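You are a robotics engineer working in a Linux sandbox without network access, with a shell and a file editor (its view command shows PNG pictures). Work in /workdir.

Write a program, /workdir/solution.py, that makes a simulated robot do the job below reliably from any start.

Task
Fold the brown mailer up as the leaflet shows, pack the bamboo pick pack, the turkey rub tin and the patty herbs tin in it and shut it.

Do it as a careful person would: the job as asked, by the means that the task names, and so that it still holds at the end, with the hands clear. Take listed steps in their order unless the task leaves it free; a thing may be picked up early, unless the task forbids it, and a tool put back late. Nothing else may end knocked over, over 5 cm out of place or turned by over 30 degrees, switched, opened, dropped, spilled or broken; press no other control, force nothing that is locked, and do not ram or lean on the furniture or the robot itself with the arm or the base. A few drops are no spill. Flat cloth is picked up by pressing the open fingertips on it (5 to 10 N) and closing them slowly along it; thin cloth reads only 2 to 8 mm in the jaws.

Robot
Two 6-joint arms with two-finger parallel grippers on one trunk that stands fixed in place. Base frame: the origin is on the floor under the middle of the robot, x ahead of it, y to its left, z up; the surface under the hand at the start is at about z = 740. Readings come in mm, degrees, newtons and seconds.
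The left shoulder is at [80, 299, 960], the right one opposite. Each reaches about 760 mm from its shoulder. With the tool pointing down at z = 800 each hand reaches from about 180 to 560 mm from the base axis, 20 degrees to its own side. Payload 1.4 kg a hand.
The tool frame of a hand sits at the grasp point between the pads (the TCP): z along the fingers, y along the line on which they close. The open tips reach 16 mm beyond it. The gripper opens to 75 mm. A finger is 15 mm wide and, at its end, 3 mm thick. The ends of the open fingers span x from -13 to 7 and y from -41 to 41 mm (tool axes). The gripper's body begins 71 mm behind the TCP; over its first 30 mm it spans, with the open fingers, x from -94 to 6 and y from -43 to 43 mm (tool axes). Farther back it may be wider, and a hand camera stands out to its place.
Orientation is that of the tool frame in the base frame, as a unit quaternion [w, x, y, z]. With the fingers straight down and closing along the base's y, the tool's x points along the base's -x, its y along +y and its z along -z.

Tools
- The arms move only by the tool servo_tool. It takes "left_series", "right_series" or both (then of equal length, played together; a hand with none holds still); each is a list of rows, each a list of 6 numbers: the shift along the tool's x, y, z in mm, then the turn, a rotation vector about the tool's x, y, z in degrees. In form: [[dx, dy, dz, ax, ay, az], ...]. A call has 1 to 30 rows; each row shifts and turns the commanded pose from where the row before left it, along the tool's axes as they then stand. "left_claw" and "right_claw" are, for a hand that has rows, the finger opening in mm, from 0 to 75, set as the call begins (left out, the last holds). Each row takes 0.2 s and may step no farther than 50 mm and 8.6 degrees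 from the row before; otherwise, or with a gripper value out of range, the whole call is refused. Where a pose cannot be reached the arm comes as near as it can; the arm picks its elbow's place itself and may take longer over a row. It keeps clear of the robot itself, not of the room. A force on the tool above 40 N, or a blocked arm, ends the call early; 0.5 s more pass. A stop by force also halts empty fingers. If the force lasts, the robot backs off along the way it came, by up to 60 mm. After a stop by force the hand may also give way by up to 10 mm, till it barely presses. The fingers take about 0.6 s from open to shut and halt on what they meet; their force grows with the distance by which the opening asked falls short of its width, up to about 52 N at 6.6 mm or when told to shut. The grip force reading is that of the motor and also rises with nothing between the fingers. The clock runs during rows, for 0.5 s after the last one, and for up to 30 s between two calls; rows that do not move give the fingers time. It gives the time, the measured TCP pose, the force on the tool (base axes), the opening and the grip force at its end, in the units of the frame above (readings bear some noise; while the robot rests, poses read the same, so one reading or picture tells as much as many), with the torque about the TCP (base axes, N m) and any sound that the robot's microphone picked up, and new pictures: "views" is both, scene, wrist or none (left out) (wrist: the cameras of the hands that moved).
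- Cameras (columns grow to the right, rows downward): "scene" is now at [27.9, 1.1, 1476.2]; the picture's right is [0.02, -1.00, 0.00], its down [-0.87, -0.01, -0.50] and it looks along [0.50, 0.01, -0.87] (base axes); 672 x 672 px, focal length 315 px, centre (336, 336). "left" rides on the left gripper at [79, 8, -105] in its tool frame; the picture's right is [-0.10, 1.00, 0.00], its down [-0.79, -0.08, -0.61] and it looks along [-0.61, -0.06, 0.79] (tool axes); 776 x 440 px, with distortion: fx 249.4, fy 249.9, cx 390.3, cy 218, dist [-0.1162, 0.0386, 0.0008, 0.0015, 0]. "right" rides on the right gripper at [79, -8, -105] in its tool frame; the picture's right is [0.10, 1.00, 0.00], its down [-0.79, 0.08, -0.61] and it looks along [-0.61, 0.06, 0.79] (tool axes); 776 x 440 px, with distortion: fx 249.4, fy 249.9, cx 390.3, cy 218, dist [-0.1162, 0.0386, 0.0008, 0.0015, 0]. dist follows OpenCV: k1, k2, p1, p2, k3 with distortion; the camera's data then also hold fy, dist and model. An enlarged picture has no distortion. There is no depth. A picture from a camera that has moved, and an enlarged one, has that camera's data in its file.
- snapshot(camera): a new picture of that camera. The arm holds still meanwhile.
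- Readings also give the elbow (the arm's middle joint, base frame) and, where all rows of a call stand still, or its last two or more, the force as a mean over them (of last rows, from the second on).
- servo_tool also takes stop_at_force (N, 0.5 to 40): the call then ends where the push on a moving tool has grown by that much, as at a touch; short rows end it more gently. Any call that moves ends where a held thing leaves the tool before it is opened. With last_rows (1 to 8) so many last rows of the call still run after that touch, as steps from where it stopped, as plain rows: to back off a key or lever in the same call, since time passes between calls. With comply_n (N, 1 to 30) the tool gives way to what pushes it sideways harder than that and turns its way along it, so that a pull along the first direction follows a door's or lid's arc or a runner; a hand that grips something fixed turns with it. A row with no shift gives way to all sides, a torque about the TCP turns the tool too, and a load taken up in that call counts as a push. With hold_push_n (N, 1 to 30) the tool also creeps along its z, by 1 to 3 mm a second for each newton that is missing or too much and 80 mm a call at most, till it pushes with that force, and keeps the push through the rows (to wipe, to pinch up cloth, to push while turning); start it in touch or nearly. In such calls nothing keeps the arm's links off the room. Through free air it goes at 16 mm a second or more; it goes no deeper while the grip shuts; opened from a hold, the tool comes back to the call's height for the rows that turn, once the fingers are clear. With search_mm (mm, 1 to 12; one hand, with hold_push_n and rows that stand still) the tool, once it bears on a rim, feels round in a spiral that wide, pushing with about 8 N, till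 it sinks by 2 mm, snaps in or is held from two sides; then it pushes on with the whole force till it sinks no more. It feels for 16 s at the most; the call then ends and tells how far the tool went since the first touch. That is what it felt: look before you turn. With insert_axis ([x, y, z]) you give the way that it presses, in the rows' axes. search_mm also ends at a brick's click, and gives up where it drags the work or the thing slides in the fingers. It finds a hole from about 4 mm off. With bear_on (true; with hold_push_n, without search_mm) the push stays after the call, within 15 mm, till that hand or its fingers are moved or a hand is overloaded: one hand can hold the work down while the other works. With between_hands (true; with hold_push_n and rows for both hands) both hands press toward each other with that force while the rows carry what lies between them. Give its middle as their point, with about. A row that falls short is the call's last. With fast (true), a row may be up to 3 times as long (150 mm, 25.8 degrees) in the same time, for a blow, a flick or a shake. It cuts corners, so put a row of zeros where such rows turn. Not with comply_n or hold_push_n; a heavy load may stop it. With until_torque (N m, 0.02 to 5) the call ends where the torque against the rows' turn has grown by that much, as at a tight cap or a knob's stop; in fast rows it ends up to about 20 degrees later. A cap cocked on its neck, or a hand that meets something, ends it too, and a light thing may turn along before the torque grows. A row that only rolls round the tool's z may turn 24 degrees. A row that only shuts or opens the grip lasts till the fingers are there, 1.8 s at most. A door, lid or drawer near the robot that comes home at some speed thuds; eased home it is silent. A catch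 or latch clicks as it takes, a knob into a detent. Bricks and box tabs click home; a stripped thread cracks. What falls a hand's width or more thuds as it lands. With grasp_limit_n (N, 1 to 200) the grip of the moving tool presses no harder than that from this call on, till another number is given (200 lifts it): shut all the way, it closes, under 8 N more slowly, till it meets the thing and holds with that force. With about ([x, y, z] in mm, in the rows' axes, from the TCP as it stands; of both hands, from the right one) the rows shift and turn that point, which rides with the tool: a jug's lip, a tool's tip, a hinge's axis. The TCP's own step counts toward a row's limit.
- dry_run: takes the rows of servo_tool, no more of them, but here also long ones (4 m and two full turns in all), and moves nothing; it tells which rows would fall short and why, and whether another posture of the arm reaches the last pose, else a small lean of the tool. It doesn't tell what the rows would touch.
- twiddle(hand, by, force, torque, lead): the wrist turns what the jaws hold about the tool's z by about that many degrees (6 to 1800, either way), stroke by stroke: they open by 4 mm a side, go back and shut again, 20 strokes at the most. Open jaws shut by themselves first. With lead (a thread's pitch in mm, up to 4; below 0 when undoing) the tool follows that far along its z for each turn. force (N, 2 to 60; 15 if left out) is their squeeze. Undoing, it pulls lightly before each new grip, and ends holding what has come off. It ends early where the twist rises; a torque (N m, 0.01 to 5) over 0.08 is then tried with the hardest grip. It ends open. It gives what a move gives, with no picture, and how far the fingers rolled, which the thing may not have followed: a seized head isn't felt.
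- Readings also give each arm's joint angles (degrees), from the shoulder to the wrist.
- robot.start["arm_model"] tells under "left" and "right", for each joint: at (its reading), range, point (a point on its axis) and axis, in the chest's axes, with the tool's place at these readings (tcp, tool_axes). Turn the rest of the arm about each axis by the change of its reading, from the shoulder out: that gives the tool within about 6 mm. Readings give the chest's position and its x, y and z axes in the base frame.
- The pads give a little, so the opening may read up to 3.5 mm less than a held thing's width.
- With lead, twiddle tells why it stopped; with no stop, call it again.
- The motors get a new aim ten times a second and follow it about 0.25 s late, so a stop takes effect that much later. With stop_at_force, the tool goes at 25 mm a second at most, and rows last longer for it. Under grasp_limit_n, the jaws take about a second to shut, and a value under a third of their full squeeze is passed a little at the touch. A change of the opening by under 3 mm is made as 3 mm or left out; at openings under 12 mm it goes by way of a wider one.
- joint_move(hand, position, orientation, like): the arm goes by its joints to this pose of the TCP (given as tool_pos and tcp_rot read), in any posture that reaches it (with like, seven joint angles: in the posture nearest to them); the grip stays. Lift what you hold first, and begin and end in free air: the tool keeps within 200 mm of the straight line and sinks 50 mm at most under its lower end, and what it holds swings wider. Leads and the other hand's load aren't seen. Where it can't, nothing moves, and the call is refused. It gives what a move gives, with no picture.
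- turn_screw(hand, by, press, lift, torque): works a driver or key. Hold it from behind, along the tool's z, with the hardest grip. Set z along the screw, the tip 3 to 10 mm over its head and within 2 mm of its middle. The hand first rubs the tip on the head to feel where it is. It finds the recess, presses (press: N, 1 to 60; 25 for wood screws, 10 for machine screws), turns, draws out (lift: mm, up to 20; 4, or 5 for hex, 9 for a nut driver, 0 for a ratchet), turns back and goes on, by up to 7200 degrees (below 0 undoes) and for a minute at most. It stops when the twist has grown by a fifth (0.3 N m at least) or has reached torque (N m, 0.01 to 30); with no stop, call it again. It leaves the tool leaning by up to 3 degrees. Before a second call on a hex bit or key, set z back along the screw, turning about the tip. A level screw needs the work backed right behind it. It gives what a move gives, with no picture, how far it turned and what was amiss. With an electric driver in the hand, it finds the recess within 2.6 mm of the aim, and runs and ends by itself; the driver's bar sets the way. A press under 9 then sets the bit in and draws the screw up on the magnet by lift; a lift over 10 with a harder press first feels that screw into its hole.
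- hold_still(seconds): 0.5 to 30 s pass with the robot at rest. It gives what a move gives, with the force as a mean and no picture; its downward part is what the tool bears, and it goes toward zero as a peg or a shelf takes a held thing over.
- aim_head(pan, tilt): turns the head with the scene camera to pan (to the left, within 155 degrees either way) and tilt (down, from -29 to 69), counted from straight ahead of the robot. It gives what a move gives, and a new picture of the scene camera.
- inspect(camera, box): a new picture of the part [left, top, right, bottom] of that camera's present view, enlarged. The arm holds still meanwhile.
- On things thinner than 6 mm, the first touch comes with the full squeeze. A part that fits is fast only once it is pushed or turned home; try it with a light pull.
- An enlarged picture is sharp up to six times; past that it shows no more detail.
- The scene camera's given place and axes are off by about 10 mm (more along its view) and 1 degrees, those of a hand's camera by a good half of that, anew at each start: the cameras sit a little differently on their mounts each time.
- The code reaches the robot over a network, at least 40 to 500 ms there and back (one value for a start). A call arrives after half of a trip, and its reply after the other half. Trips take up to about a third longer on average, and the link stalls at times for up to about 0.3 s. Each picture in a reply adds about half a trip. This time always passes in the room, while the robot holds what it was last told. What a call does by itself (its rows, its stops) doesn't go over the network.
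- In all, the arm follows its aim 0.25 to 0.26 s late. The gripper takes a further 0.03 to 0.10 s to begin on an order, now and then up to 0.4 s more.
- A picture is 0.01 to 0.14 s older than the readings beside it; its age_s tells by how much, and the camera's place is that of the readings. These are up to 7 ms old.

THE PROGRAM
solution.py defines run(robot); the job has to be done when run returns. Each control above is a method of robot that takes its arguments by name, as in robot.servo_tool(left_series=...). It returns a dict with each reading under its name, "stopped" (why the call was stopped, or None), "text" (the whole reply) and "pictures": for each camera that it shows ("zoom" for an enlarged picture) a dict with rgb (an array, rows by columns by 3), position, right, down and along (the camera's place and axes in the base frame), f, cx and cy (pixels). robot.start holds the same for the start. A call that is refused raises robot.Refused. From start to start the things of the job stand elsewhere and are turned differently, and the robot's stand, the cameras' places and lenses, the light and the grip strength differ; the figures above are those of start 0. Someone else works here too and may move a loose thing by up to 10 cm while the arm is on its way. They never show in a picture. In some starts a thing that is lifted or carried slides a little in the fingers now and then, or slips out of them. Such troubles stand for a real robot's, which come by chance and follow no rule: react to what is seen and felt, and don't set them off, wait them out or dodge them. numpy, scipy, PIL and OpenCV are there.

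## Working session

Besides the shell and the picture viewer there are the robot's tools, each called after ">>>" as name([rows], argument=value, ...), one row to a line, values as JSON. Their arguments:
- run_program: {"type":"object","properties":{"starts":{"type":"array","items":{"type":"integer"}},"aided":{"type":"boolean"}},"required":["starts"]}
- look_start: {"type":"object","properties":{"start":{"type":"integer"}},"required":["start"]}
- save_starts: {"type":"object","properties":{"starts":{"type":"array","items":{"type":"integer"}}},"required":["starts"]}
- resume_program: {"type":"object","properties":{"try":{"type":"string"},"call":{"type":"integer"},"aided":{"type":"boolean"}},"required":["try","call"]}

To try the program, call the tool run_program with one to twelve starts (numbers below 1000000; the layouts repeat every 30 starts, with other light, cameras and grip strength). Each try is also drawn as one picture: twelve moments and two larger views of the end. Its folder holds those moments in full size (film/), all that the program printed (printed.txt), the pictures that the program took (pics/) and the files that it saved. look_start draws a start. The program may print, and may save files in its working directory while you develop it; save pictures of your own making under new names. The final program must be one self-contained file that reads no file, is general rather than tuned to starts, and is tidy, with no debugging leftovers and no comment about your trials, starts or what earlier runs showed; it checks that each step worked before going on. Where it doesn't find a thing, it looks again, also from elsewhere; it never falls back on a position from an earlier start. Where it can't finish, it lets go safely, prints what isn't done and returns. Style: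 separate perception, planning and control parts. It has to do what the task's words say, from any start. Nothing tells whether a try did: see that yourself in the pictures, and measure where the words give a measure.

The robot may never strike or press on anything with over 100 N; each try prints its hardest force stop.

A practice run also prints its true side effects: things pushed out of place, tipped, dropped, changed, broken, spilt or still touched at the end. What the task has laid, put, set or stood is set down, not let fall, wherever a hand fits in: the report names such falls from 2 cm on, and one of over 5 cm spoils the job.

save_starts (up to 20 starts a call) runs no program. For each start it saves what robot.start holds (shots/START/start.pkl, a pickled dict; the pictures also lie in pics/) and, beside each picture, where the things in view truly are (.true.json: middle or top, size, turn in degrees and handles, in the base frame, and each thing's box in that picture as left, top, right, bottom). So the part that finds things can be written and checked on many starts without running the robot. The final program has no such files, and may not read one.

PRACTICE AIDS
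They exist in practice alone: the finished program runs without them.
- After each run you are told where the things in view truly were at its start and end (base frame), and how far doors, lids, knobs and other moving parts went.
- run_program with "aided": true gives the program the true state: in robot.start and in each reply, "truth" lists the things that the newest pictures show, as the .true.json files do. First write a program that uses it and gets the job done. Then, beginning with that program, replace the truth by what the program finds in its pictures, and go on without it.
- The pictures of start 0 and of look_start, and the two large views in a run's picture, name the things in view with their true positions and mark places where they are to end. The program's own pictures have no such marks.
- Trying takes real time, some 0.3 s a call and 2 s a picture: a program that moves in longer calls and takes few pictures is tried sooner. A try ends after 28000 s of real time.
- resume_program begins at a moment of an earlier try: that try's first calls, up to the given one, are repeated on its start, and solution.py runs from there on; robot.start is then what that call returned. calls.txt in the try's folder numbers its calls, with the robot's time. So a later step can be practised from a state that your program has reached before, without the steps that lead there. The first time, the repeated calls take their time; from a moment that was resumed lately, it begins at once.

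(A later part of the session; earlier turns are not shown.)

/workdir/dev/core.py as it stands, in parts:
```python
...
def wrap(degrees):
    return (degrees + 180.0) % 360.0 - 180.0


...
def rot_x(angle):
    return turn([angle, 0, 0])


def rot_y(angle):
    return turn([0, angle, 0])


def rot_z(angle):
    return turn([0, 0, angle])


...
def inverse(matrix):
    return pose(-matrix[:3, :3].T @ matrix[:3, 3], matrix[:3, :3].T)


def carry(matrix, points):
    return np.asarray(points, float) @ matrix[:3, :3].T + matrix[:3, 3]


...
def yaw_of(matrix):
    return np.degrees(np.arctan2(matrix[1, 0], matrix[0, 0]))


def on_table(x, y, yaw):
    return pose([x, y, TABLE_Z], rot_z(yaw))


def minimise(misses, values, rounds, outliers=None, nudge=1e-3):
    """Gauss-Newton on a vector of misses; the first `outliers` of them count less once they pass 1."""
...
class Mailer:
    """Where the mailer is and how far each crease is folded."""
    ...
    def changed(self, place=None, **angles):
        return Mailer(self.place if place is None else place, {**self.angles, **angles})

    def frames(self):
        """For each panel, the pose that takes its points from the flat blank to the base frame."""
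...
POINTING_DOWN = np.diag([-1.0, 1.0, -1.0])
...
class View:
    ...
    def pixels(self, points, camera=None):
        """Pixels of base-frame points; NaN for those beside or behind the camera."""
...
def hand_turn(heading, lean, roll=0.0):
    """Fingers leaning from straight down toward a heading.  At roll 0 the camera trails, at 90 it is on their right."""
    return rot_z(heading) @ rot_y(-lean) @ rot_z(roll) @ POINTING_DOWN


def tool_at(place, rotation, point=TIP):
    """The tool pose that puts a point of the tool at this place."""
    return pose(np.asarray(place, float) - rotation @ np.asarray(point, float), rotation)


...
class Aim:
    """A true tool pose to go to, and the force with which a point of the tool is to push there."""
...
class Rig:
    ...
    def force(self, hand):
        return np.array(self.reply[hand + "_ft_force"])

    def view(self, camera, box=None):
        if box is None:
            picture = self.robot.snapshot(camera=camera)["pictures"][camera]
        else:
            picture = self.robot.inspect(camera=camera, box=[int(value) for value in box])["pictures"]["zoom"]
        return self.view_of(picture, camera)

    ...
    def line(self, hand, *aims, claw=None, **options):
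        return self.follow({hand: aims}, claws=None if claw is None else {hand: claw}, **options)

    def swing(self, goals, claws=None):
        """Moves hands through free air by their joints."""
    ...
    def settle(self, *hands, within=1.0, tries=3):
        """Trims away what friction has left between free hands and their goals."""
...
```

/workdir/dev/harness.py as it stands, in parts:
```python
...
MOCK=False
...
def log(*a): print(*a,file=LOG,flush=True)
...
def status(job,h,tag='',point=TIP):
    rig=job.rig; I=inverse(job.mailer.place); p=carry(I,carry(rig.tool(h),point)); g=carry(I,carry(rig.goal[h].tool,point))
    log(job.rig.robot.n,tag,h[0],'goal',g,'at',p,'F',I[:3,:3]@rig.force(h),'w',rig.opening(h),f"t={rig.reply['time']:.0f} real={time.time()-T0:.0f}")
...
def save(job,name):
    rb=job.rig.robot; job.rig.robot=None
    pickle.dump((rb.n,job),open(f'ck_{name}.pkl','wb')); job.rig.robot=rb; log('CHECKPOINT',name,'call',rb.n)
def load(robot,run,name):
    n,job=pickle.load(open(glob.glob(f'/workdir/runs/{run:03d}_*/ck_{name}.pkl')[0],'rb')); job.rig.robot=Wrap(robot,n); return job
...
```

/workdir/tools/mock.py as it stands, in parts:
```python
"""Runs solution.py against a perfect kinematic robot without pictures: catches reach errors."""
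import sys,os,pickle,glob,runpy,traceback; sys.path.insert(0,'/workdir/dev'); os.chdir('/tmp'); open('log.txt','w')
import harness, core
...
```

```bash
cd /workdir; d=$(ls -d runs/* | tail -1); cat $d/log.txt
```

```text
lean 5
34  l goal [-240.2    0.     1. ] at [-240.3   -1.6    0.8] F [0.4 0.2 3.5] w 74.8 t=64 real=16
35  l goal [-230.2   -0.     1. ] at [-227.4   -2.2    1.2] F [-4.6 -0.6  0.5] w 75.1 t=66 real=20
   T 37 box [439.0, 76.0, 741.0] -91 tilt 0 low=1 
37  l goal [-229.7    0.     8. ] at [-227.7   -2.2    4.8] F [-3.7  0.5 -1. ] w 75.1 t=67 real=24
   T 39 box [439.0, 76.0, 741.0] -91 tilt 0 liw=2 lwt=2 low=3 
39  l goal [-228.2    0.    16. ] at [-227.    -1.9   13.6] F [-3.7  0.1  0.4] w 75.1 t=69 real=27
   T 41 box [439.0, 76.0, 741.0] -91 tilt 0 liw=7 lwt=8 low=5 
41  l goal [-223.3   -0.    30. ] at [-223.6   -2.    30. ] F [-5.2 -0.4  0. ] w 75.1 t=71 real=32
lean 14
47  l goal [-240.2    0.     1. ] at [-238.6   -1.6    1.3] F [-0.2 -0.1  2.6] w 75.1 t=77 real=42
48  l goal [-230.2   -0.     1. ] at [-227.2   -0.9    1.5] F [-4.7 -1.4  2.8] w 75.1 t=78 real=45
   T 50 box [439.0, 76.0, 741.0] -91 tilt 0 
50  l goal [-229.7    0.     8. ] at [-227.3   -1.     3.8] F [-5.5  0.7 -1.9] w 75.1 t=80 real=49
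   T 52 box [439.0, 76.0, 741.0] -91 tilt 0 liw=1 lwt=2 low=2 
52  l goal [-228.2    0.    16. ] at [-226.8   -1.2   11. ] F [-6.  -0.3 -1.4] w 75.1 t=81 real=53
   T 54 box [439.0, 76.0, 741.0] -91 tilt 0 liw=8 lwt=8 low=4 
54  l goal [-223.3   -0.    30. ] at [-223.5   -0.9   28. ] F [-4.5 -0.4  0.3] w 75.1 t=83 real=57
lean 24
60  l goal [-240.2    0.     1. ] at [-241.    -0.1    2. ] F [0.9 0.3 2.2] w 74.8 t=89 real=67
61  l goal [-230.2   -0.     1. ] at [-227.6   -0.6    2.4] F [-4.3 -2.1  2.7] w 75.1 t=91 real=70
   T 63 box [439.0, 76.0, 741.0] -91 tilt 0 
63  l goal [-229.7    0.     8. ] at [-227.4   -0.5    4.2] F [-5.   0.  -0.3] w 75.1 t=92 real=74
   T 65 box [439.0, 76.0, 741.0] -91 tilt 0 liw=2 lwt=2 low=2 
65  l goal [-228.2    0.    16. ] at [-226.9   -0.7   12.9] F [-4.5  0.  -1.1] w 75.1 t=94 real=78
   T 67 box [439.0, 76.0, 741.0] -91 tilt 0 liw=7 lwt=7 low=4 
67  l goal [-223.3   -0.    30. ] at [-224.1   -0.6   26.8] F [-5.6 -0.4  1. ] w 75.1 t=96 real=82
lean 7
72  l goal [-158.3   85.     1. ] at [-158.9   84.2    1.4] F [-0.5  0.6  4.5] w 74.8 t=102 real=92
73  l goal [-148.3   85.     1. ] at [-144.5   83.6    2.5] F [-4.3  4.3  1.6] w 75.1 t=103 real=95
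   T 75 box [440.0, 76.0, 741.0] -91 tilt 0 lbe=5 
75  l goal [-147.8   85.     8. ] at [-144.6   82.9    6.6] F [-3.9 -3.8  0.6] w 75.1 t=105 real=100
   T 77 box [440.0, 76.0, 741.0] -91 tilt 0 lbe=11 
77  l goal [-146.3   85.    16. ] at [-143.6   83.7   13.4] F [-3.6  4.9 -0.7] w 75.1 t=106 real=103
   T 79 box [440.0, 76.0, 741.0] -91 tilt 0 lbe=31 
79  l goal [-141.4   85.    30. ] at [-137.8   83.3   29.7] F [-3.4 -0.4  0.8] w 75.1 t=108 real=107
```

```bash
cd /workdir
cat >> dev/harness.py <<'E'
NAMES={'front wall':'front','back wall':'back','lid':'lid','tuck flap':'tuck'}
for a,b in (('front ear','front_ear'),('back ear','back_ear'),('outer wall','outer'),('wall top','rim'),('inner wall','inner'),('lid wing','wing')):
    NAMES['right '+a]=b+'+'; NAMES['left '+a]=b+'-'
def true_mailer(things,old=None):
    """Mailer in the true base frame from a truth list."""
    ang={}; src=[];dst=[]
    for t in things:
        if 'now' in t: ang[NAMES[t['name'][13:]]]=t['now']
    m=[t for t in things if t['name']=='brown mailer']
    if m: place=on_table(*m[0]['centre'][:2],m[0]['yaw'])
    else: place=old.place
    ml=Mailer(place,{**(old.angles if old else {}),**ang})
    piv={'front':(0,-56.4),'back':(0,56.4),'outer+':(98.2,0),'outer-':(-98.2,0)}
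    for t in things:
        n=NAMES.get(t['name'][13:])
        if n in piv: src.append(piv[n]); dst.append(t['pivot'][:2])
    if m: src.append((0,0)); dst.append(m[0]['centre'][:2])
    if len(src)>=3:
        f=lambda v:np.r_[(np.array(src)@rot_z(v[2])[:2,:2].T+v[:2]-dst).ravel(),wrap(v[2]-yaw_of(place))]
        ml.place=on_table(*minimise(f,[*place[:2,3],yaw_of(place)],3))
    return ml,ang
def fmt(a): return ' '.join(f'{k}={v:.0f}' for k,v in a.items() if abs(v)>.7)
def use_truth(job,views=('scene',),quiet=False):
    """Dev only: sets job.mailer from the truth (through the gauge job.gauge)."""
    if MOCK: return
    things={}
    for v in views:
        if v=='scene':
            c=job.scene0.pixels(carry(job.mailer.place,(0,40,30))); k=95
            job.rig.view('scene',[c[0]-k,c[1]-k,c[0]+k,c[1]+k])
        else: job.rig.view(v)
        for t in job.rig.robot.last.get('truth') or []: things[t['name']]=t
    old=Mailer(inverse(job.gauge)@job.mailer.place,job.mailer.angles)
    ml,ang=true_mailer(list(things.values()),old); job.mailer=Mailer(job.gauge@ml.place,ml.angles); m=things.get('brown mailer',{})
    if not quiet: log('   T',job.rig.robot.n,job.mailer.place[:2,3],f'{yaw_of(job.mailer.place):.1f}','z',m.get('centre',[0,0,0])[2],'tilt',m.get('tilt'),fmt(ang))
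E
cat > solution.py <<'E'
import sys; sys.path.insert(0,'/workdir/dev')
from harness import *
def run(robot):
    job=load(robot,8,'cal'); rig=job.rig
    job.gauge=job.mailer.place@inverse(on_table(439.3,76,-91.2))
    M=job.mailer.place; P=lambda *p:carry(M,p); V=lambda *v:M[:3,:3]@v
    R=hand_turn(60,40,0); c=np.array([6,0,16.])
    rig.swing({'right':tool_at(P(10,15,40),R)}); rig.line('right',tool_at(P(10,15,6),R,c)); rig.line('right',Aim(tool_at(P(10,15,3),R,c),[0,0,-22]))
    def see(): use_truth(job,('left','scene')); status(job,'left',point=c)
    R=M[:3,:3]@rot_y(-15)@rot_x(25)@rot_z(90)@POINTING_DOWN; c=np.array([6,37.5,17])
    def A(back,wing,n=0,out=0,up=0):
        F=job.mailer.changed(M,back=back,lid=back*0.25 if back<40 else 10,**{'wing-':wing}).frames()['wing-']
        return Aim(tool_at(carry(F,[-141.8-out,182,1+up]),R,c),F[:3,:3]@[n,0,0],c)
    rig.swing({'left':A(0,0,0,10,30).tool}); rig.line('left',A(0,0,0,10,8)); rig.settle('left'); a=A(0,0,0,10); a.force[2]=-2; rig.line('left',a,speed=30); status(job,'left',point=c)
    a=A(0,0,5); a.force[2]=-1; rig.line('left',a,speed=30); see()
    for b,w in ((4,6),(10,14),(20,20),(32,20),(45,20)): rig.line('left',A(b,w,5),speed=30); see()
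    rig.line('left',A(45,20,0,25)); see()
    save(job,'b1')
E
python3 tools/mock.py
```

```text
mock ok 23 s
```

```bash
cd /workdir; ls; ls runs; wc -l src/*.py dev/*.py; cat solution.py
```

```text
dev
pics
runs
shots
solution.py
src
start0
tools
003_start21
004_start14
005_start14
006_start14
007_start14
008_start14
009_start14
010_start14
011_start14
012_start14
   17 src/00_head.py
  102 src/10_geometry.py
   93 src/20_mailer.py
   99 src/22_arm.py
   83 src/30_camera.py
  158 src/32_blank.py
   34 src/40_plan.py
  153 src/50_control.py
   42 src/60_job.py
   54 dev/card0.py
  779 dev/core.py
   72 dev/harness.py
   30 dev/kin.py
   45 dev/lib0.py
 1761 total
import sys; sys.path.insert(0,'/workdir/dev')
from harness import *
def run(robot):
    job=load(robot,8,'cal'); rig=job.rig
    job.gauge=job.mailer.place@inverse(on_table(439.3,76,-91.2))
    M=job.mailer.place; P=lambda *p:carry(M,p); V=lambda *v:M[:3,:3]@v
    R=hand_turn(60,40,0); c=np.array([6,0,16.])
    rig.swing({'right':tool_at(P(10,15,40),R)}); rig.line('right',tool_at(P(10,15,6),R,c)); rig.line('right',Aim(tool_at(P(10,15,3),R,c),[0,0,-22]))
    def see(): use_truth(job,('left','scene')); status(job,'left',point=c)
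    R=M[:3,:3]@rot_y(-15)@rot_x(25)@rot_z(90)@POINTING_DOWN; c=np.array([6,37.5,17])
    def A(back,wing,n=0,out=0,up=0):
        F=job.mailer.changed(M,back=back,lid=back*0.25 if back<40 else 10,**{'wing-':wing}).frames()['wing-']
        return Aim(tool_at(carry(F,[-141.8-out,182,1+up]),R,c),F[:3,:3]@[n,0,0],c)
    rig.swing({'left':A(0,0,0,10,30).tool}); rig.line('left',A(0,0,0,10,8)); rig.settle('left'); a=A(0,0,0,10); a.force[2]=-2; rig.line('left',a,speed=30); status(job,'left',point=c)
    a=A(0,0,5); a.force[2]=-1; rig.line('left',a,speed=30); see()
    for b,w in ((4,6),(10,14),(20,20),(32,20),(45,20)): rig.line('left',A(b,w,5),speed=30); see()
    rig.line('left',A(45,20,0,25)); see()
    save(job,'b1')
```

```bash
cd /workdir; cat src/00_head.py src/10_geometry.py src/20_mailer.py src/22_arm.py
```

```text
"""Folds a roll-end mailer from its flat blank, packs three things into it and shuts it.

Lengths are in mm, angles in degrees, forces in N.  Poses are 4 x 4 matrices.
"""
import cv2
import numpy as np
from scipy.ndimage import map_coordinates
from scipy.spatial.transform import Rotation

TABLE_Z = 740.0
HANDS = ("left", "right")


class Trouble(Exception):
    """A step did not work and can't be repaired where it was noticed."""


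# ======================================================================================
# Geometry
# ======================================================================================

def unit(v):
    v = np.asarray(v, float)
    return v / np.linalg.norm(v)


def cos(degrees):
    return np.cos(np.radians(degrees))


def sin(degrees):
    return np.sin(np.radians(degrees))


def wrap(degrees):
    return (degrees + 180.0) % 360.0 - 180.0


def turn(vector):
    """Rotation matrix of a rotation vector in degrees."""
    return cv2.Rodrigues(np.radians(np.asarray(vector, float)))[0]


def turn_vector(matrix):
    return np.degrees(Rotation.from_matrix(matrix[:3, :3]).as_rotvec())


def rot_x(angle):
    return turn([angle, 0, 0])


def rot_y(angle):
    return turn([0, angle, 0])


def rot_z(angle):
    return turn([0, 0, angle])


def pose(position=(0, 0, 0), rotation=np.eye(3)):
    matrix = np.eye(4)
    matrix[:3, :3] = rotation
    matrix[:3, 3] = position
    return matrix


def twist(six):
    return pose(six[:3], turn(six[3:]))


def about(point, rotation):
    """The pose that turns things about a point."""
    return pose(point - rotation @ point, rotation)


def inverse(matrix):
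    return pose(-matrix[:3, :3].T @ matrix[:3, 3], matrix[:3, :3].T)


def carry(matrix, points):
    return np.asarray(points, float) @ matrix[:3, :3].T + matrix[:3, 3]


def shifted(matrix, shift):
    return pose(matrix[:3, 3] + shift, matrix[:3, :3])


def difference(a, b):
    """Shift and turn (base axes) that lead from pose b to pose a."""
    return np.r_[a[:3, 3] - b[:3, 3], turn_vector(a[:3, :3] @ b[:3, :3].T)]


def blend(a, b, share):
    step = difference(b, a) * share
    return pose(a[:3, 3] + step[:3], turn(step[3:]) @ a[:3, :3])


def yaw_of(matrix):
    return np.degrees(np.arctan2(matrix[1, 0], matrix[0, 0]))


def on_table(x, y, yaw):
    return pose([x, y, TABLE_Z], rot_z(yaw))


def minimise(misses, values, rounds, outliers=None, nudge=1e-3):
    """Gauss-Newton on a vector of misses; the first `outliers` of them count less once they pass 1."""
    values = np.array(values, float)
    for _ in range(rounds):
        miss = misses(values)
        slopes = np.stack([(misses(values + nudge * axis) - miss) / nudge for axis in np.eye(len(values))], 1)
        weight = np.ones(len(miss))
        if outliers:
            weight[:outliers] = 1 / (1 + miss[:outliers] ** 2)
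        weighted = slopes.T * weight
        values -= np.linalg.solve(weighted @ slopes + 1e-9 * np.eye(len(values)), weighted @ miss)
    return values


# ======================================================================================
# Models: the mailer
#
# Mailer frame: origin under the middle of its floor, x to its right, y to its lid, z up.
# Panels are named by kind, with "+" or "-" for the side of x on which they lie.
# ======================================================================================

CARD = 3.0
HALF_DEPTH = 56.4
HALF_LENGTH = 98.2
WALL = 63.0
EAR_X = 95.0
WING_X = 87.0
LID = 109.5


class Panel:
    """A flat piece of the blank.  Its outline runs anticlockwise; cut edges are the free ones."""

    def __init__(self, parent, pivot, axis, outline, joined):
        self.parent = parent
        self.pivot = np.array([*pivot, CARD / 2])
        self.axis = np.array([*axis, 0.0])
        self.outline = np.array(outline, float)
        self.joined = set(joined)

    def mirrored(self, flip_x):
        """The same panel on the other side of the y axis (flip_x) or of the x axis."""
        flip = np.array([-1, 1] if flip_x else [1, -1])
        count = len(self.outline)
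        return Panel(self.parent, self.pivot[:2] * flip, -self.axis[:2] * flip, (self.outline * flip)[::-1],
                     [(count - 2 - edge) % count for edge in self.joined])


def _both_halves(half):
    return half + [(-x, y) for x, y in half[::-1]]


def _build_panels():
    notch = [(4, -109.2), (8.5, -112.5), (11, -119.4)]
    corner = [(83, 264), (81.3, 272.6), (76.4, 280), (69, 284.8), (60.5, 286.5)]
    panels = {
        "floor": Panel(None, (0, 0), (1, 0), _both_halves([(98.2, -56.4), (98.2, 56.4)]), range(4)),
        "front": Panel("floor", (0, -56.4), (-1, 0), _both_halves(notch + [(96, -119.4), (96, -56.4)]), [3, 4, 5]),
        "back": Panel("floor", (0, 56.4), (1, 0), _both_halves([(96, 56.4), (96, 119.5)]), range(4)),
        "lid": Panel("back", (0, 119.5), (1, 0), _both_halves([(88.3, 119.5), (88.3, 229)]), range(4)),
        "tuck": Panel("lid", (0, 229), (1, 0), _both_halves([(83, 229)] + corner), [11]),
    }
    back_ear = Panel("back", (95, 0), (0, -1),
                     [(95, 59.3), (144.5, 59.3), (148.3, 63), (148.3, 101), (123, 115.3), (95, 117.4)], [5])
    front_ear = back_ear.mirrored(flip_x=False)
    front_ear.parent = "front"
    right_side = {
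        "back_ear": back_ear,
        "front_ear": front_ear,
        "outer": Panel("floor", (98.2, 0), (0, -1), [(98.2, -58), (162.2, -58), (162.2, 58), (98.2, 58)], [1, 3]),
        "rim": Panel("outer+", (161.2, 0), (0, -1), [(161.2, -53.6), (168, -53.6), (168, 53.6), (161.2, 53.6)], [1, 3]),
        "inner": Panel("rim+", (168, 0), (0, -1), [(168, -53.6), (230.2, -51.3), (230.2, 51.3), (168, 53.6)], [3]),
        "wing": Panel("lid", (87, 0), (0, -1),
                      [(87, 122), (97, 123.3), (110, 129.8), (122, 140.5), (133, 154.2), (141.8, 168), (141.8, 203.8),
                       (87, 223.3)], [7]),
    }
    for name, panel in right_side.items():
        panels[name + "+"] = panel
        panels[name + "-"] = panel.mirrored(flip_x=True)
        panels[name + "-"].parent = panel.parent.replace("+", "-")
    return panels


PANELS = _build_panels()
SIDES = {1: "+", -1: "-"}


class Mailer:
    """Where the mailer is and how far each crease is folded."""

    def __init__(self, place, angles=None):
        self.place = place
        self.angles = {name: 0.0 for name in PANELS if name != "floor"}
        self.angles.update(angles or {})

    def changed(self, place=None, **angles):
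        return Mailer(self.place if place is None else place, {**self.angles, **angles})

    def frames(self):
        """For each panel, the pose that takes its points from the flat blank to the base frame."""
        frames = {"floor": self.place}
        for name, panel in PANELS.items():
            if panel.parent:
                frames[name] = frames[panel.parent] @ about(panel.pivot, turn(panel.axis * self.angles[name]))
        return frames


# ======================================================================================
# Models: the arms
# ======================================================================================

JOINTS = [0, 1, 3, 4, 5, 6]
TIP = np.array([0.0, 0.0, 16.0])
POINTING_DOWN = np.diag([-1.0, 1.0, -1.0])
JOINT_STIFFNESS = np.array([80.0, 80.0, 80.0, 40.0, 15.0, 15.0])


def read_pose(reply, hand):
    w, x, y, z = reply[hand + "_tcp_rot"]
    return pose(reply[hand + "_tool_pos"], Rotation.from_quat([x, y, z, w]).as_matrix())


def read_joints(reply, hand):
    return np.array(reply[hand + "_joint angles"], float)[JOINTS]


class ArmModel:
    """Kinematics of one arm: as its motors read it, and as it truly stands.

    The true pose adds joint offsets, sag under the arm's weight and a shift of its foot.
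    These, with the seat of the hand camera, are the `errors` that the calibration finds.
    """

    SPREAD = np.r_[[2, 2.5, 2.5, 5, 3, 3], [0.15, 0.25, 1.0, 1.0], [3, 3, 3, 0.5, 0.5, 0.5], [5, 5, 5, 0.6, 0.6, 0.6]]

    def __init__(self, description, chest, camera_seat):
        self.zero = np.array(description["at"], float)[JOINTS]
        self.limits = np.array(description["range"], float)[JOINTS]
        self.points = np.array(description["point"], float)[JOINTS] + chest
        self.axes = np.array([unit(description["axis"][joint]) for joint in JOINTS])
        self.tool = pose(np.array(description["tcp"]) + chest,
                         Rotation.from_matrix(np.array(description["tool_axes"]).T).as_matrix())
        self.camera_seat = camera_seat
        self.errors = np.zeros(len(self.SPREAD))

    def chain(self, joints):
        """Tool pose, and a point and the axis of each joint, at these readings."""
        rotation, shift = np.eye(3), np.zeros(3)
        points, axes = np.empty((6, 3)), np.empty((6, 3))
        for i in range(6):
            points[i], axes[i] = rotation @ self.points[i] + shift, rotation @ self.axes[i]
            rotation = rotation @ turn(self.axes[i] * (joints[i] - self.zero[i]))
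            shift = points[i] - rotation @ self.points[i]
        return pose(shift, rotation) @ self.tool, points, axes

    def as_read(self, joints):
        return self.chain(joints)[0]

    def jacobian(self, joints, point=(0, 0, 0)):
        tool, points, axes = self.chain(joints)
        return np.vstack([np.cross(axes, carry(tool, point) - points).T, axes.T])

    def weight_torques(self, joints):
        """Torques (N m) of the arm's own weight on joints 2 to 5."""
        tool, points, axes = self.chain(joints)
        centres = np.array([(points[1] + points[2]) / 2, (points[2] + points[3]) / 2, points[4], points[5],
                            carry(tool, [-35, 0, -95])])
        weights = np.array([1.3, 1.0, 0.45, 0.4, 0.7]) * 9.81e-3
        arms = [weights[i - 1:] @ (centres[i - 1:] - points[i]) for i in range(1, 5)]
        return np.array([axis[1] * arm[0] - axis[0] * arm[1] for axis, arm in zip(axes[1:5], arms)])

    def truly(self, joints, errors=None, torques=None):
        errors = self.errors if errors is None else errors
        bent = joints + errors[:6]
        bent[1:5] += errors[6:10] * (self.weight_torques(joints) if torques is None else torques)
        foot = pose(errors[10:13]) @ about(self.points[0], turn(errors[13:16]))
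        return foot @ self.as_read(bent)

    def seat(self, errors=None):
        """Pose of the hand camera in the tool frame."""
        return self.camera_seat @ twist((self.errors if errors is None else errors)[16:22])

    def solve(self, goal, joints, forward=None):
        """Joint readings near `joints` that bring the tool to the goal, or None."""
        forward = forward or self.truly
        joints = np.array(joints, float)
        scale = np.array([1, 1, 1, 200, 200, 200.0])
        for _ in range(40):
            miss = difference(goal, forward(joints))
            miss = np.r_[miss[:3], np.radians(miss[3:])] * scale
            if np.linalg.norm(miss) < 0.05:
                return joints
            jacobian = self.jacobian(joints) * scale[:, None]
            step = np.degrees(np.linalg.solve(jacobian.T @ jacobian + 25 * np.eye(6), jacobian.T @ miss))
            joints += step * min(1.0, 20 / np.abs(step).max())
        return None

    def margin(self, joints):
        """How far the joint nearest to its limit is from it."""
        return min((joints - self.limits[:, 0]).min(), (self.limits[:, 1] - joints).min())

    def yield_to(self, joints, force, point):
        """How far the soft joints' aim must lead them for a point of the tool to push with this force."""
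        return np.degrees(self.jacobian(joints, point)[:3].T @ np.asarray(force, float) / 1000 / JOINT_STIFFNESS)
```

```bash
cd /workdir; cat src/30_camera.py src/32_blank.py
```

```text
# ======================================================================================
# Perception: pictures
# ======================================================================================

def camera_pose(picture):
    axes = np.array([picture["right"], picture["down"], picture["along"]], float).T
    return pose(picture["position"], Rotation.from_matrix(axes).as_matrix())


class View:
    """A picture with its lens and the best known pose of its camera."""

    def __init__(self, picture, camera, name, joints=None):
        self.name, self.camera, self.joints = name, camera, joints
        self.focal = np.array([picture["f"], picture.get("fy", picture["f"])])
        self.centre = np.array([picture["cx"], picture["cy"]]) - 0.5
        self.distortion = np.array(picture["dist"], float) if picture.get("dist") is not None else None
        self.raw = np.asarray(picture["rgb"])
        self.rgb = cv2.GaussianBlur(self.raw.astype(np.float32), (0, 0), 0.8)
        self.size = np.array(self.raw.shape[1::-1])

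    def pixels(self, points, camera=None):
        """Pixels of base-frame points; NaN for those beside or behind the camera."""
        local = carry(inverse(self.camera if camera is None else camera), points)
        flat = local[..., :2] / np.where(local[..., 2:] > 5, local[..., 2:], np.nan)
        if self.distortion is not None:
            k1, k2, p1, p2, _ = self.distortion
            x, y = flat[..., 0], flat[..., 1]
            r = x * x + y * y
            gain = 1 + k1 * r + k2 * r * r
            flat = np.stack([x * gain + 2 * p1 * x * y + p2 * (r + 2 * x * x),
                             y * gain + p1 * (r + 2 * y * y) + 2 * p2 * x * y], -1)
        return flat * self.focal + self.centre

    def rays(self, pixels):
        flat = (np.asarray(pixels, float).reshape(-1, 2) - self.centre) / self.focal
        if self.distortion is not None:
            criteria = (cv2.TERM_CRITERIA_COUNT, 20, 0)
            flat = cv2.undistortPointsIter(flat[:, None], np.eye(3), self.distortion, None, None, criteria)[:, 0]
        return np.c_[flat, np.ones(len(flat))] @ self.camera[:3, :3].T

    def on_level(self, pixels, height):
        rays = self.rays(pixels)
        return self.camera[:3, 3] + rays * ((height - self.camera[2, 3]) / rays[:, 2:])

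    def colours(self, pixels):
        """Colours at these pixels; NaN outside the picture."""
        where = np.nan_to_num(pixels, nan=-9.0, posinf=-9.0, neginf=-9.0)
        return np.stack([map_coordinates(self.rgb[..., channel], [where[..., 1], where[..., 0]], order=1, cval=np.nan)
                         for channel in range(3)], -1)

    def from_above(self, xs, ys, height):
        """The picture redrawn on a level plane: rows along xs, columns along ys."""
        grid = np.stack([*np.meshgrid(xs, ys, indexing="ij"), np.full((len(xs), len(ys)), height)], -1)
        return self.colours(self.pixels(grid))


def warmth(rgb):
    """High on brown card, about zero on the blue table and on the robot."""
    return (rgb[..., 0] - rgb[..., 2]) / (rgb.mean(-1) + 10)


def find_fingertip(grey, guess):
    """Pixel of the dark, upward pointing fingertip near the guess, or None."""
    left, top = np.round(guess).astype(int) - 35
    patch = cv2.resize(grey[top:top + 85, left:left + 70], None, fx=4, fy=4, interpolation=cv2.INTER_CUBIC)
    dark, light = np.percentile(patch[-60:], 15), np.percentile(patch[:200], 60)
    labels = cv2.connectedComponents((patch < (dark + light) / 2).astype(np.uint8))[1]
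    finger = np.bincount(labels[-1][labels[-1] > 0], minlength=1).argmax()
    if finger == 0:
        return None
    rows, columns = np.nonzero(labels == finger)
    end = columns[rows < rows.min() + 12]
    if rows.min() == 0 or np.ptp(end) > 36:
        return None
    return np.array([left + (end.mean() + 0.5) / 4, top + rows.min() / 4]) - 0.5


def fingertip_corners(opening):
    """The points of the fingers that the hand camera sees as their tips (tool frame)."""
    return np.array([[6.0, side * (opening / 2 + 1.0), 15.3] for side in (-1, 1)])


# ======================================================================================
# Perception: the flat blank, and the calibration on it
# ======================================================================================

def outline_samples(names, spacing=4.0):
    """Points along the cut edges of panels on the flat blank: their panels, places and outward normals."""
    owners, points, normals = [], [], []
    for name in names:
        panel = PANELS[name]
        for edge, (a, b) in enumerate(zip(panel.outline, np.roll(panel.outline, -1, 0))):
            length = np.linalg.norm(b - a)
            if edge in panel.joined or length < 7:
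                continue
            count = int(length // spacing)
            for share in (np.arange(count) + 0.5) / count:
                owners.append(name)
                points.append([*(a + share * (b - a)), CARD])
                normals.append([(b - a)[1] / length, (a - b)[0] / length, 0.0])
    return np.array(owners), np.array(points), np.array(normals)


def _blank_border():
    _, points, normals = outline_samples(PANELS)
    beyond = (points + 6 * normals)[:, :2]
    free = [all(cv2.pointPolygonTest(panel.outline.astype(np.float32), tuple(point), False) < 0
                for panel in PANELS.values()) for point in beyond]
    at_tab = (np.abs(points[:, 0]) > 229) & (np.abs(np.abs(points[:, 1]) - 30) < 13)
    return points[free & ~at_tab], normals[free & ~at_tab]


BORDER, BORDER_NORMALS = _blank_border()


def find_blank(view):
    """Rough place of the flat blank, by matching its shape to the brown part of the table."""
    cell = 5.0
    xs, ys = np.arange(-50, 1000, cell), np.arange(-650, 650, cell)
    rgb = view.from_above(xs, ys, TABLE_Z + CARD)
    with np.errstate(invalid="ignore"):
        heat, green = warmth(rgb), (rgb[..., 1] - rgb[..., 2]) / (rgb[..., 0] - rgb[..., 2] + 1e-3)
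        brown = (heat > 0.55) & (green > 0.25) & (green < 0.75)
        evidence = brown - 1.0 * ((heat < 0.35) & (rgb.mean(-1) > 0.6 * np.median(rgb[brown].mean(-1))))
    half = 62
    best = (-np.inf, None)
    for yaw in range(0, 360, 4):
        shape = np.zeros((2 * half + 1,) * 2, np.uint8)
        for panel in PANELS.values():
            corners = panel.outline @ rot_z(yaw)[:2, :2].T / cell + half
            cv2.fillPoly(shape, [np.round(corners[:, ::-1]).astype(np.int32)], 1)
        template = 2.0 * shape - cv2.dilate(shape, np.ones((9, 9), np.uint8))
        score = cv2.matchTemplate(evidence.astype(np.float32), template.astype(np.float32), cv2.TM_CCORR)
        i, j = np.unravel_index(score.argmax(), score.shape)
        if score[i, j] / shape.sum() > best[0]:
            best = (score[i, j] / shape.sum(), on_table(xs[i + half], ys[j + half], yaw))
    return best[1] if best[0] > 0.45 else None


def image_normals(view, points, alongs, outwards):
    """Pixels of edge points, and the unit normals of their edges in the picture, pointing outward."""
    pixels = view.pixels(points)
    tangents = view.pixels(points + alongs) - pixels
    normals = tangents[:, ::-1] * [1, -1] / (np.linalg.norm(tangents, axis=1)[:, None] + 1e-9)
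    return pixels, normals * np.sign(((view.pixels(points + outwards) - pixels) * normals).sum(1))[:, None]


def peak_offsets(strength, weight, offsets):
    """For each row, the offset of its best weighted peak (between samples) and that peak's score."""
    score = strength * weight
    index = score[:, 1:-1].argmax(1) + 1
    rows = np.arange(len(index))
    before, peak, after = strength[rows, index - 1], strength[rows, index], strength[rows, index + 1]
    fraction = np.clip(0.5 * (before - after) / np.minimum(before - 2 * peak + after, -1e-6), -1, 1)
    return offsets[index] + fraction * (offsets[1] - offsets[0]), score[rows, index]


def fit_blank(view, place, reach=40):
    """Fits the flat blank's border to a picture.  Gives its pose in the camera's frame, or None."""
    alongs = np.cross([0, 0, 1], BORDER_NORMALS)
    for span in [span for span in (40, 30, 20, 12, 8, 5, 3, 3) if span <= reach]:
        pixels, normals = image_normals(view, carry(place, BORDER), alongs @ place[:3, :3].T,
                                        BORDER_NORMALS @ place[:3, :3].T)
        offsets = np.arange(-span - 5, span + 5.01, 0.5)
        rgb = view.colours(pixels[:, None] + offsets[None, :, None] * normals[:, None])
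        red, heat, light = rgb[..., 0] - rgb[..., 2], warmth(rgb), rgb.mean(-1)
        with np.errstate(invalid="ignore"):
            card_to_table = (heat[:, 5:-15] > 0.5) & (heat[:, 20:] < 0.3) & (light[:, 20:] > 0.45 * light[:, 5:-15])
        found, score = peak_offsets(np.nan_to_num(red[:, 9:-11] - red[:, 11:-9]),
                                    card_to_table * np.exp(-0.5 * (offsets[10:-10] / span) ** 2), offsets[10:-10])
        seen = score > 3
        if seen.sum() < 40:
            return None
        targets, normals, points = (pixels + found[:, None] * normals)[seen], normals[seen], carry(place, BORDER[seen])
        middle = points.mean(0)

        def misses(step):
            moved = carry(pose(step[:3]) @ about(middle, turn(step[3:])), points)
            along_normal = np.nan_to_num(((view.pixels(moved) - targets) * normals).sum(1))
            return np.r_[along_normal / max(span / 5, 0.5), step * [0.02, 0.02, 0.02, 0.1, 0.1, 0.1]]

        step = minimise(misses, np.zeros(6), 4, outliers=len(points))
        place = pose(step[:3]) @ about(middle, turn(step[3:])) @ place
    close = np.abs(misses(step)[:-6]) < 2
    if close.sum() < 70 or close.mean() < 0.7 or np.linalg.eigvalsh(np.cov(points[close].T))[1] < 45 ** 2:
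        return None
    return inverse(view.camera) @ place


class Calibration:
    """Finds the errors of both arms from their cameras' sightings of the blank and of their own fingertips."""

    def __init__(self, arms):
        self.arms = arms
        self.places = []
        self.sightings = []
        self.fingertips = []

    def blank_lies_at(self, place):
        """Sightings from now on are of the blank as it lies about there."""
        self.places.append(np.array([*place[:2, 3], yaw_of(place)]))

    def add_sighting(self, view, blank_in_camera):
        torques = self.arms[view.name].weight_torques(view.joints)
        self.sightings.append((view.name, view.joints, torques, len(self.places) - 1, blank_in_camera))

    def add_fingertips(self, view, opening):
        corners = fingertip_corners(opening)
        grey = view.rgb.mean(-1)
        found = [find_fingertip(grey, guess) for guess in view.pixels(corners, self.arms[view.name].camera_seat)]
        if all(pixel is not None for pixel in found):
            self.fingertips.append((view, corners, np.array(found)))

    def _misses(self, values):
        size = len(ArmModel.SPREAD)
        errors = dict(zip(HANDS, (values[:size], values[size:2 * size])))
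        places = [on_table(*place) for place in values[2 * size:].reshape(-1, 3)]
        seats = {hand: self.arms[hand].seat(errors[hand]) for hand in HANDS}
        misses = []
        for hand, joints, torques, index, blank_in_camera in self.sightings:
            seen = places[index] @ inverse(seats[hand] @ blank_in_camera)
            misses.append(difference(seen, self.arms[hand].truly(joints, errors[hand], torques)) * [1, 1, 1, 4, 4, 4])
        for view, corners, found in self.fingertips:
            misses.append((view.pixels(corners, seats[view.name]) - found).ravel())
        return np.concatenate(misses + [errors[hand] / ArmModel.SPREAD for hand in HANDS])

    def solve(self):
        """Updates the arm models and gives the blank's latest place."""
        size = len(ArmModel.SPREAD)
        values = np.concatenate([self.arms[hand].errors for hand in HANDS] + self.places)
        values = minimise(self._misses, values, 2)
        values = minimise(lambda trial: self._misses(trial) / 2.5, values, 3,
                          outliers=6 * len(self.sightings) + 4 * len(self.fingertips))
        for i, hand in enumerate(HANDS):
            self.arms[hand].errors = values[i * size:(i + 1) * size]
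        self.places = list(values[2 * size:].reshape(-1, 3))
        self.misses = self._misses(values)
        return on_table(*self.places[-1])
```

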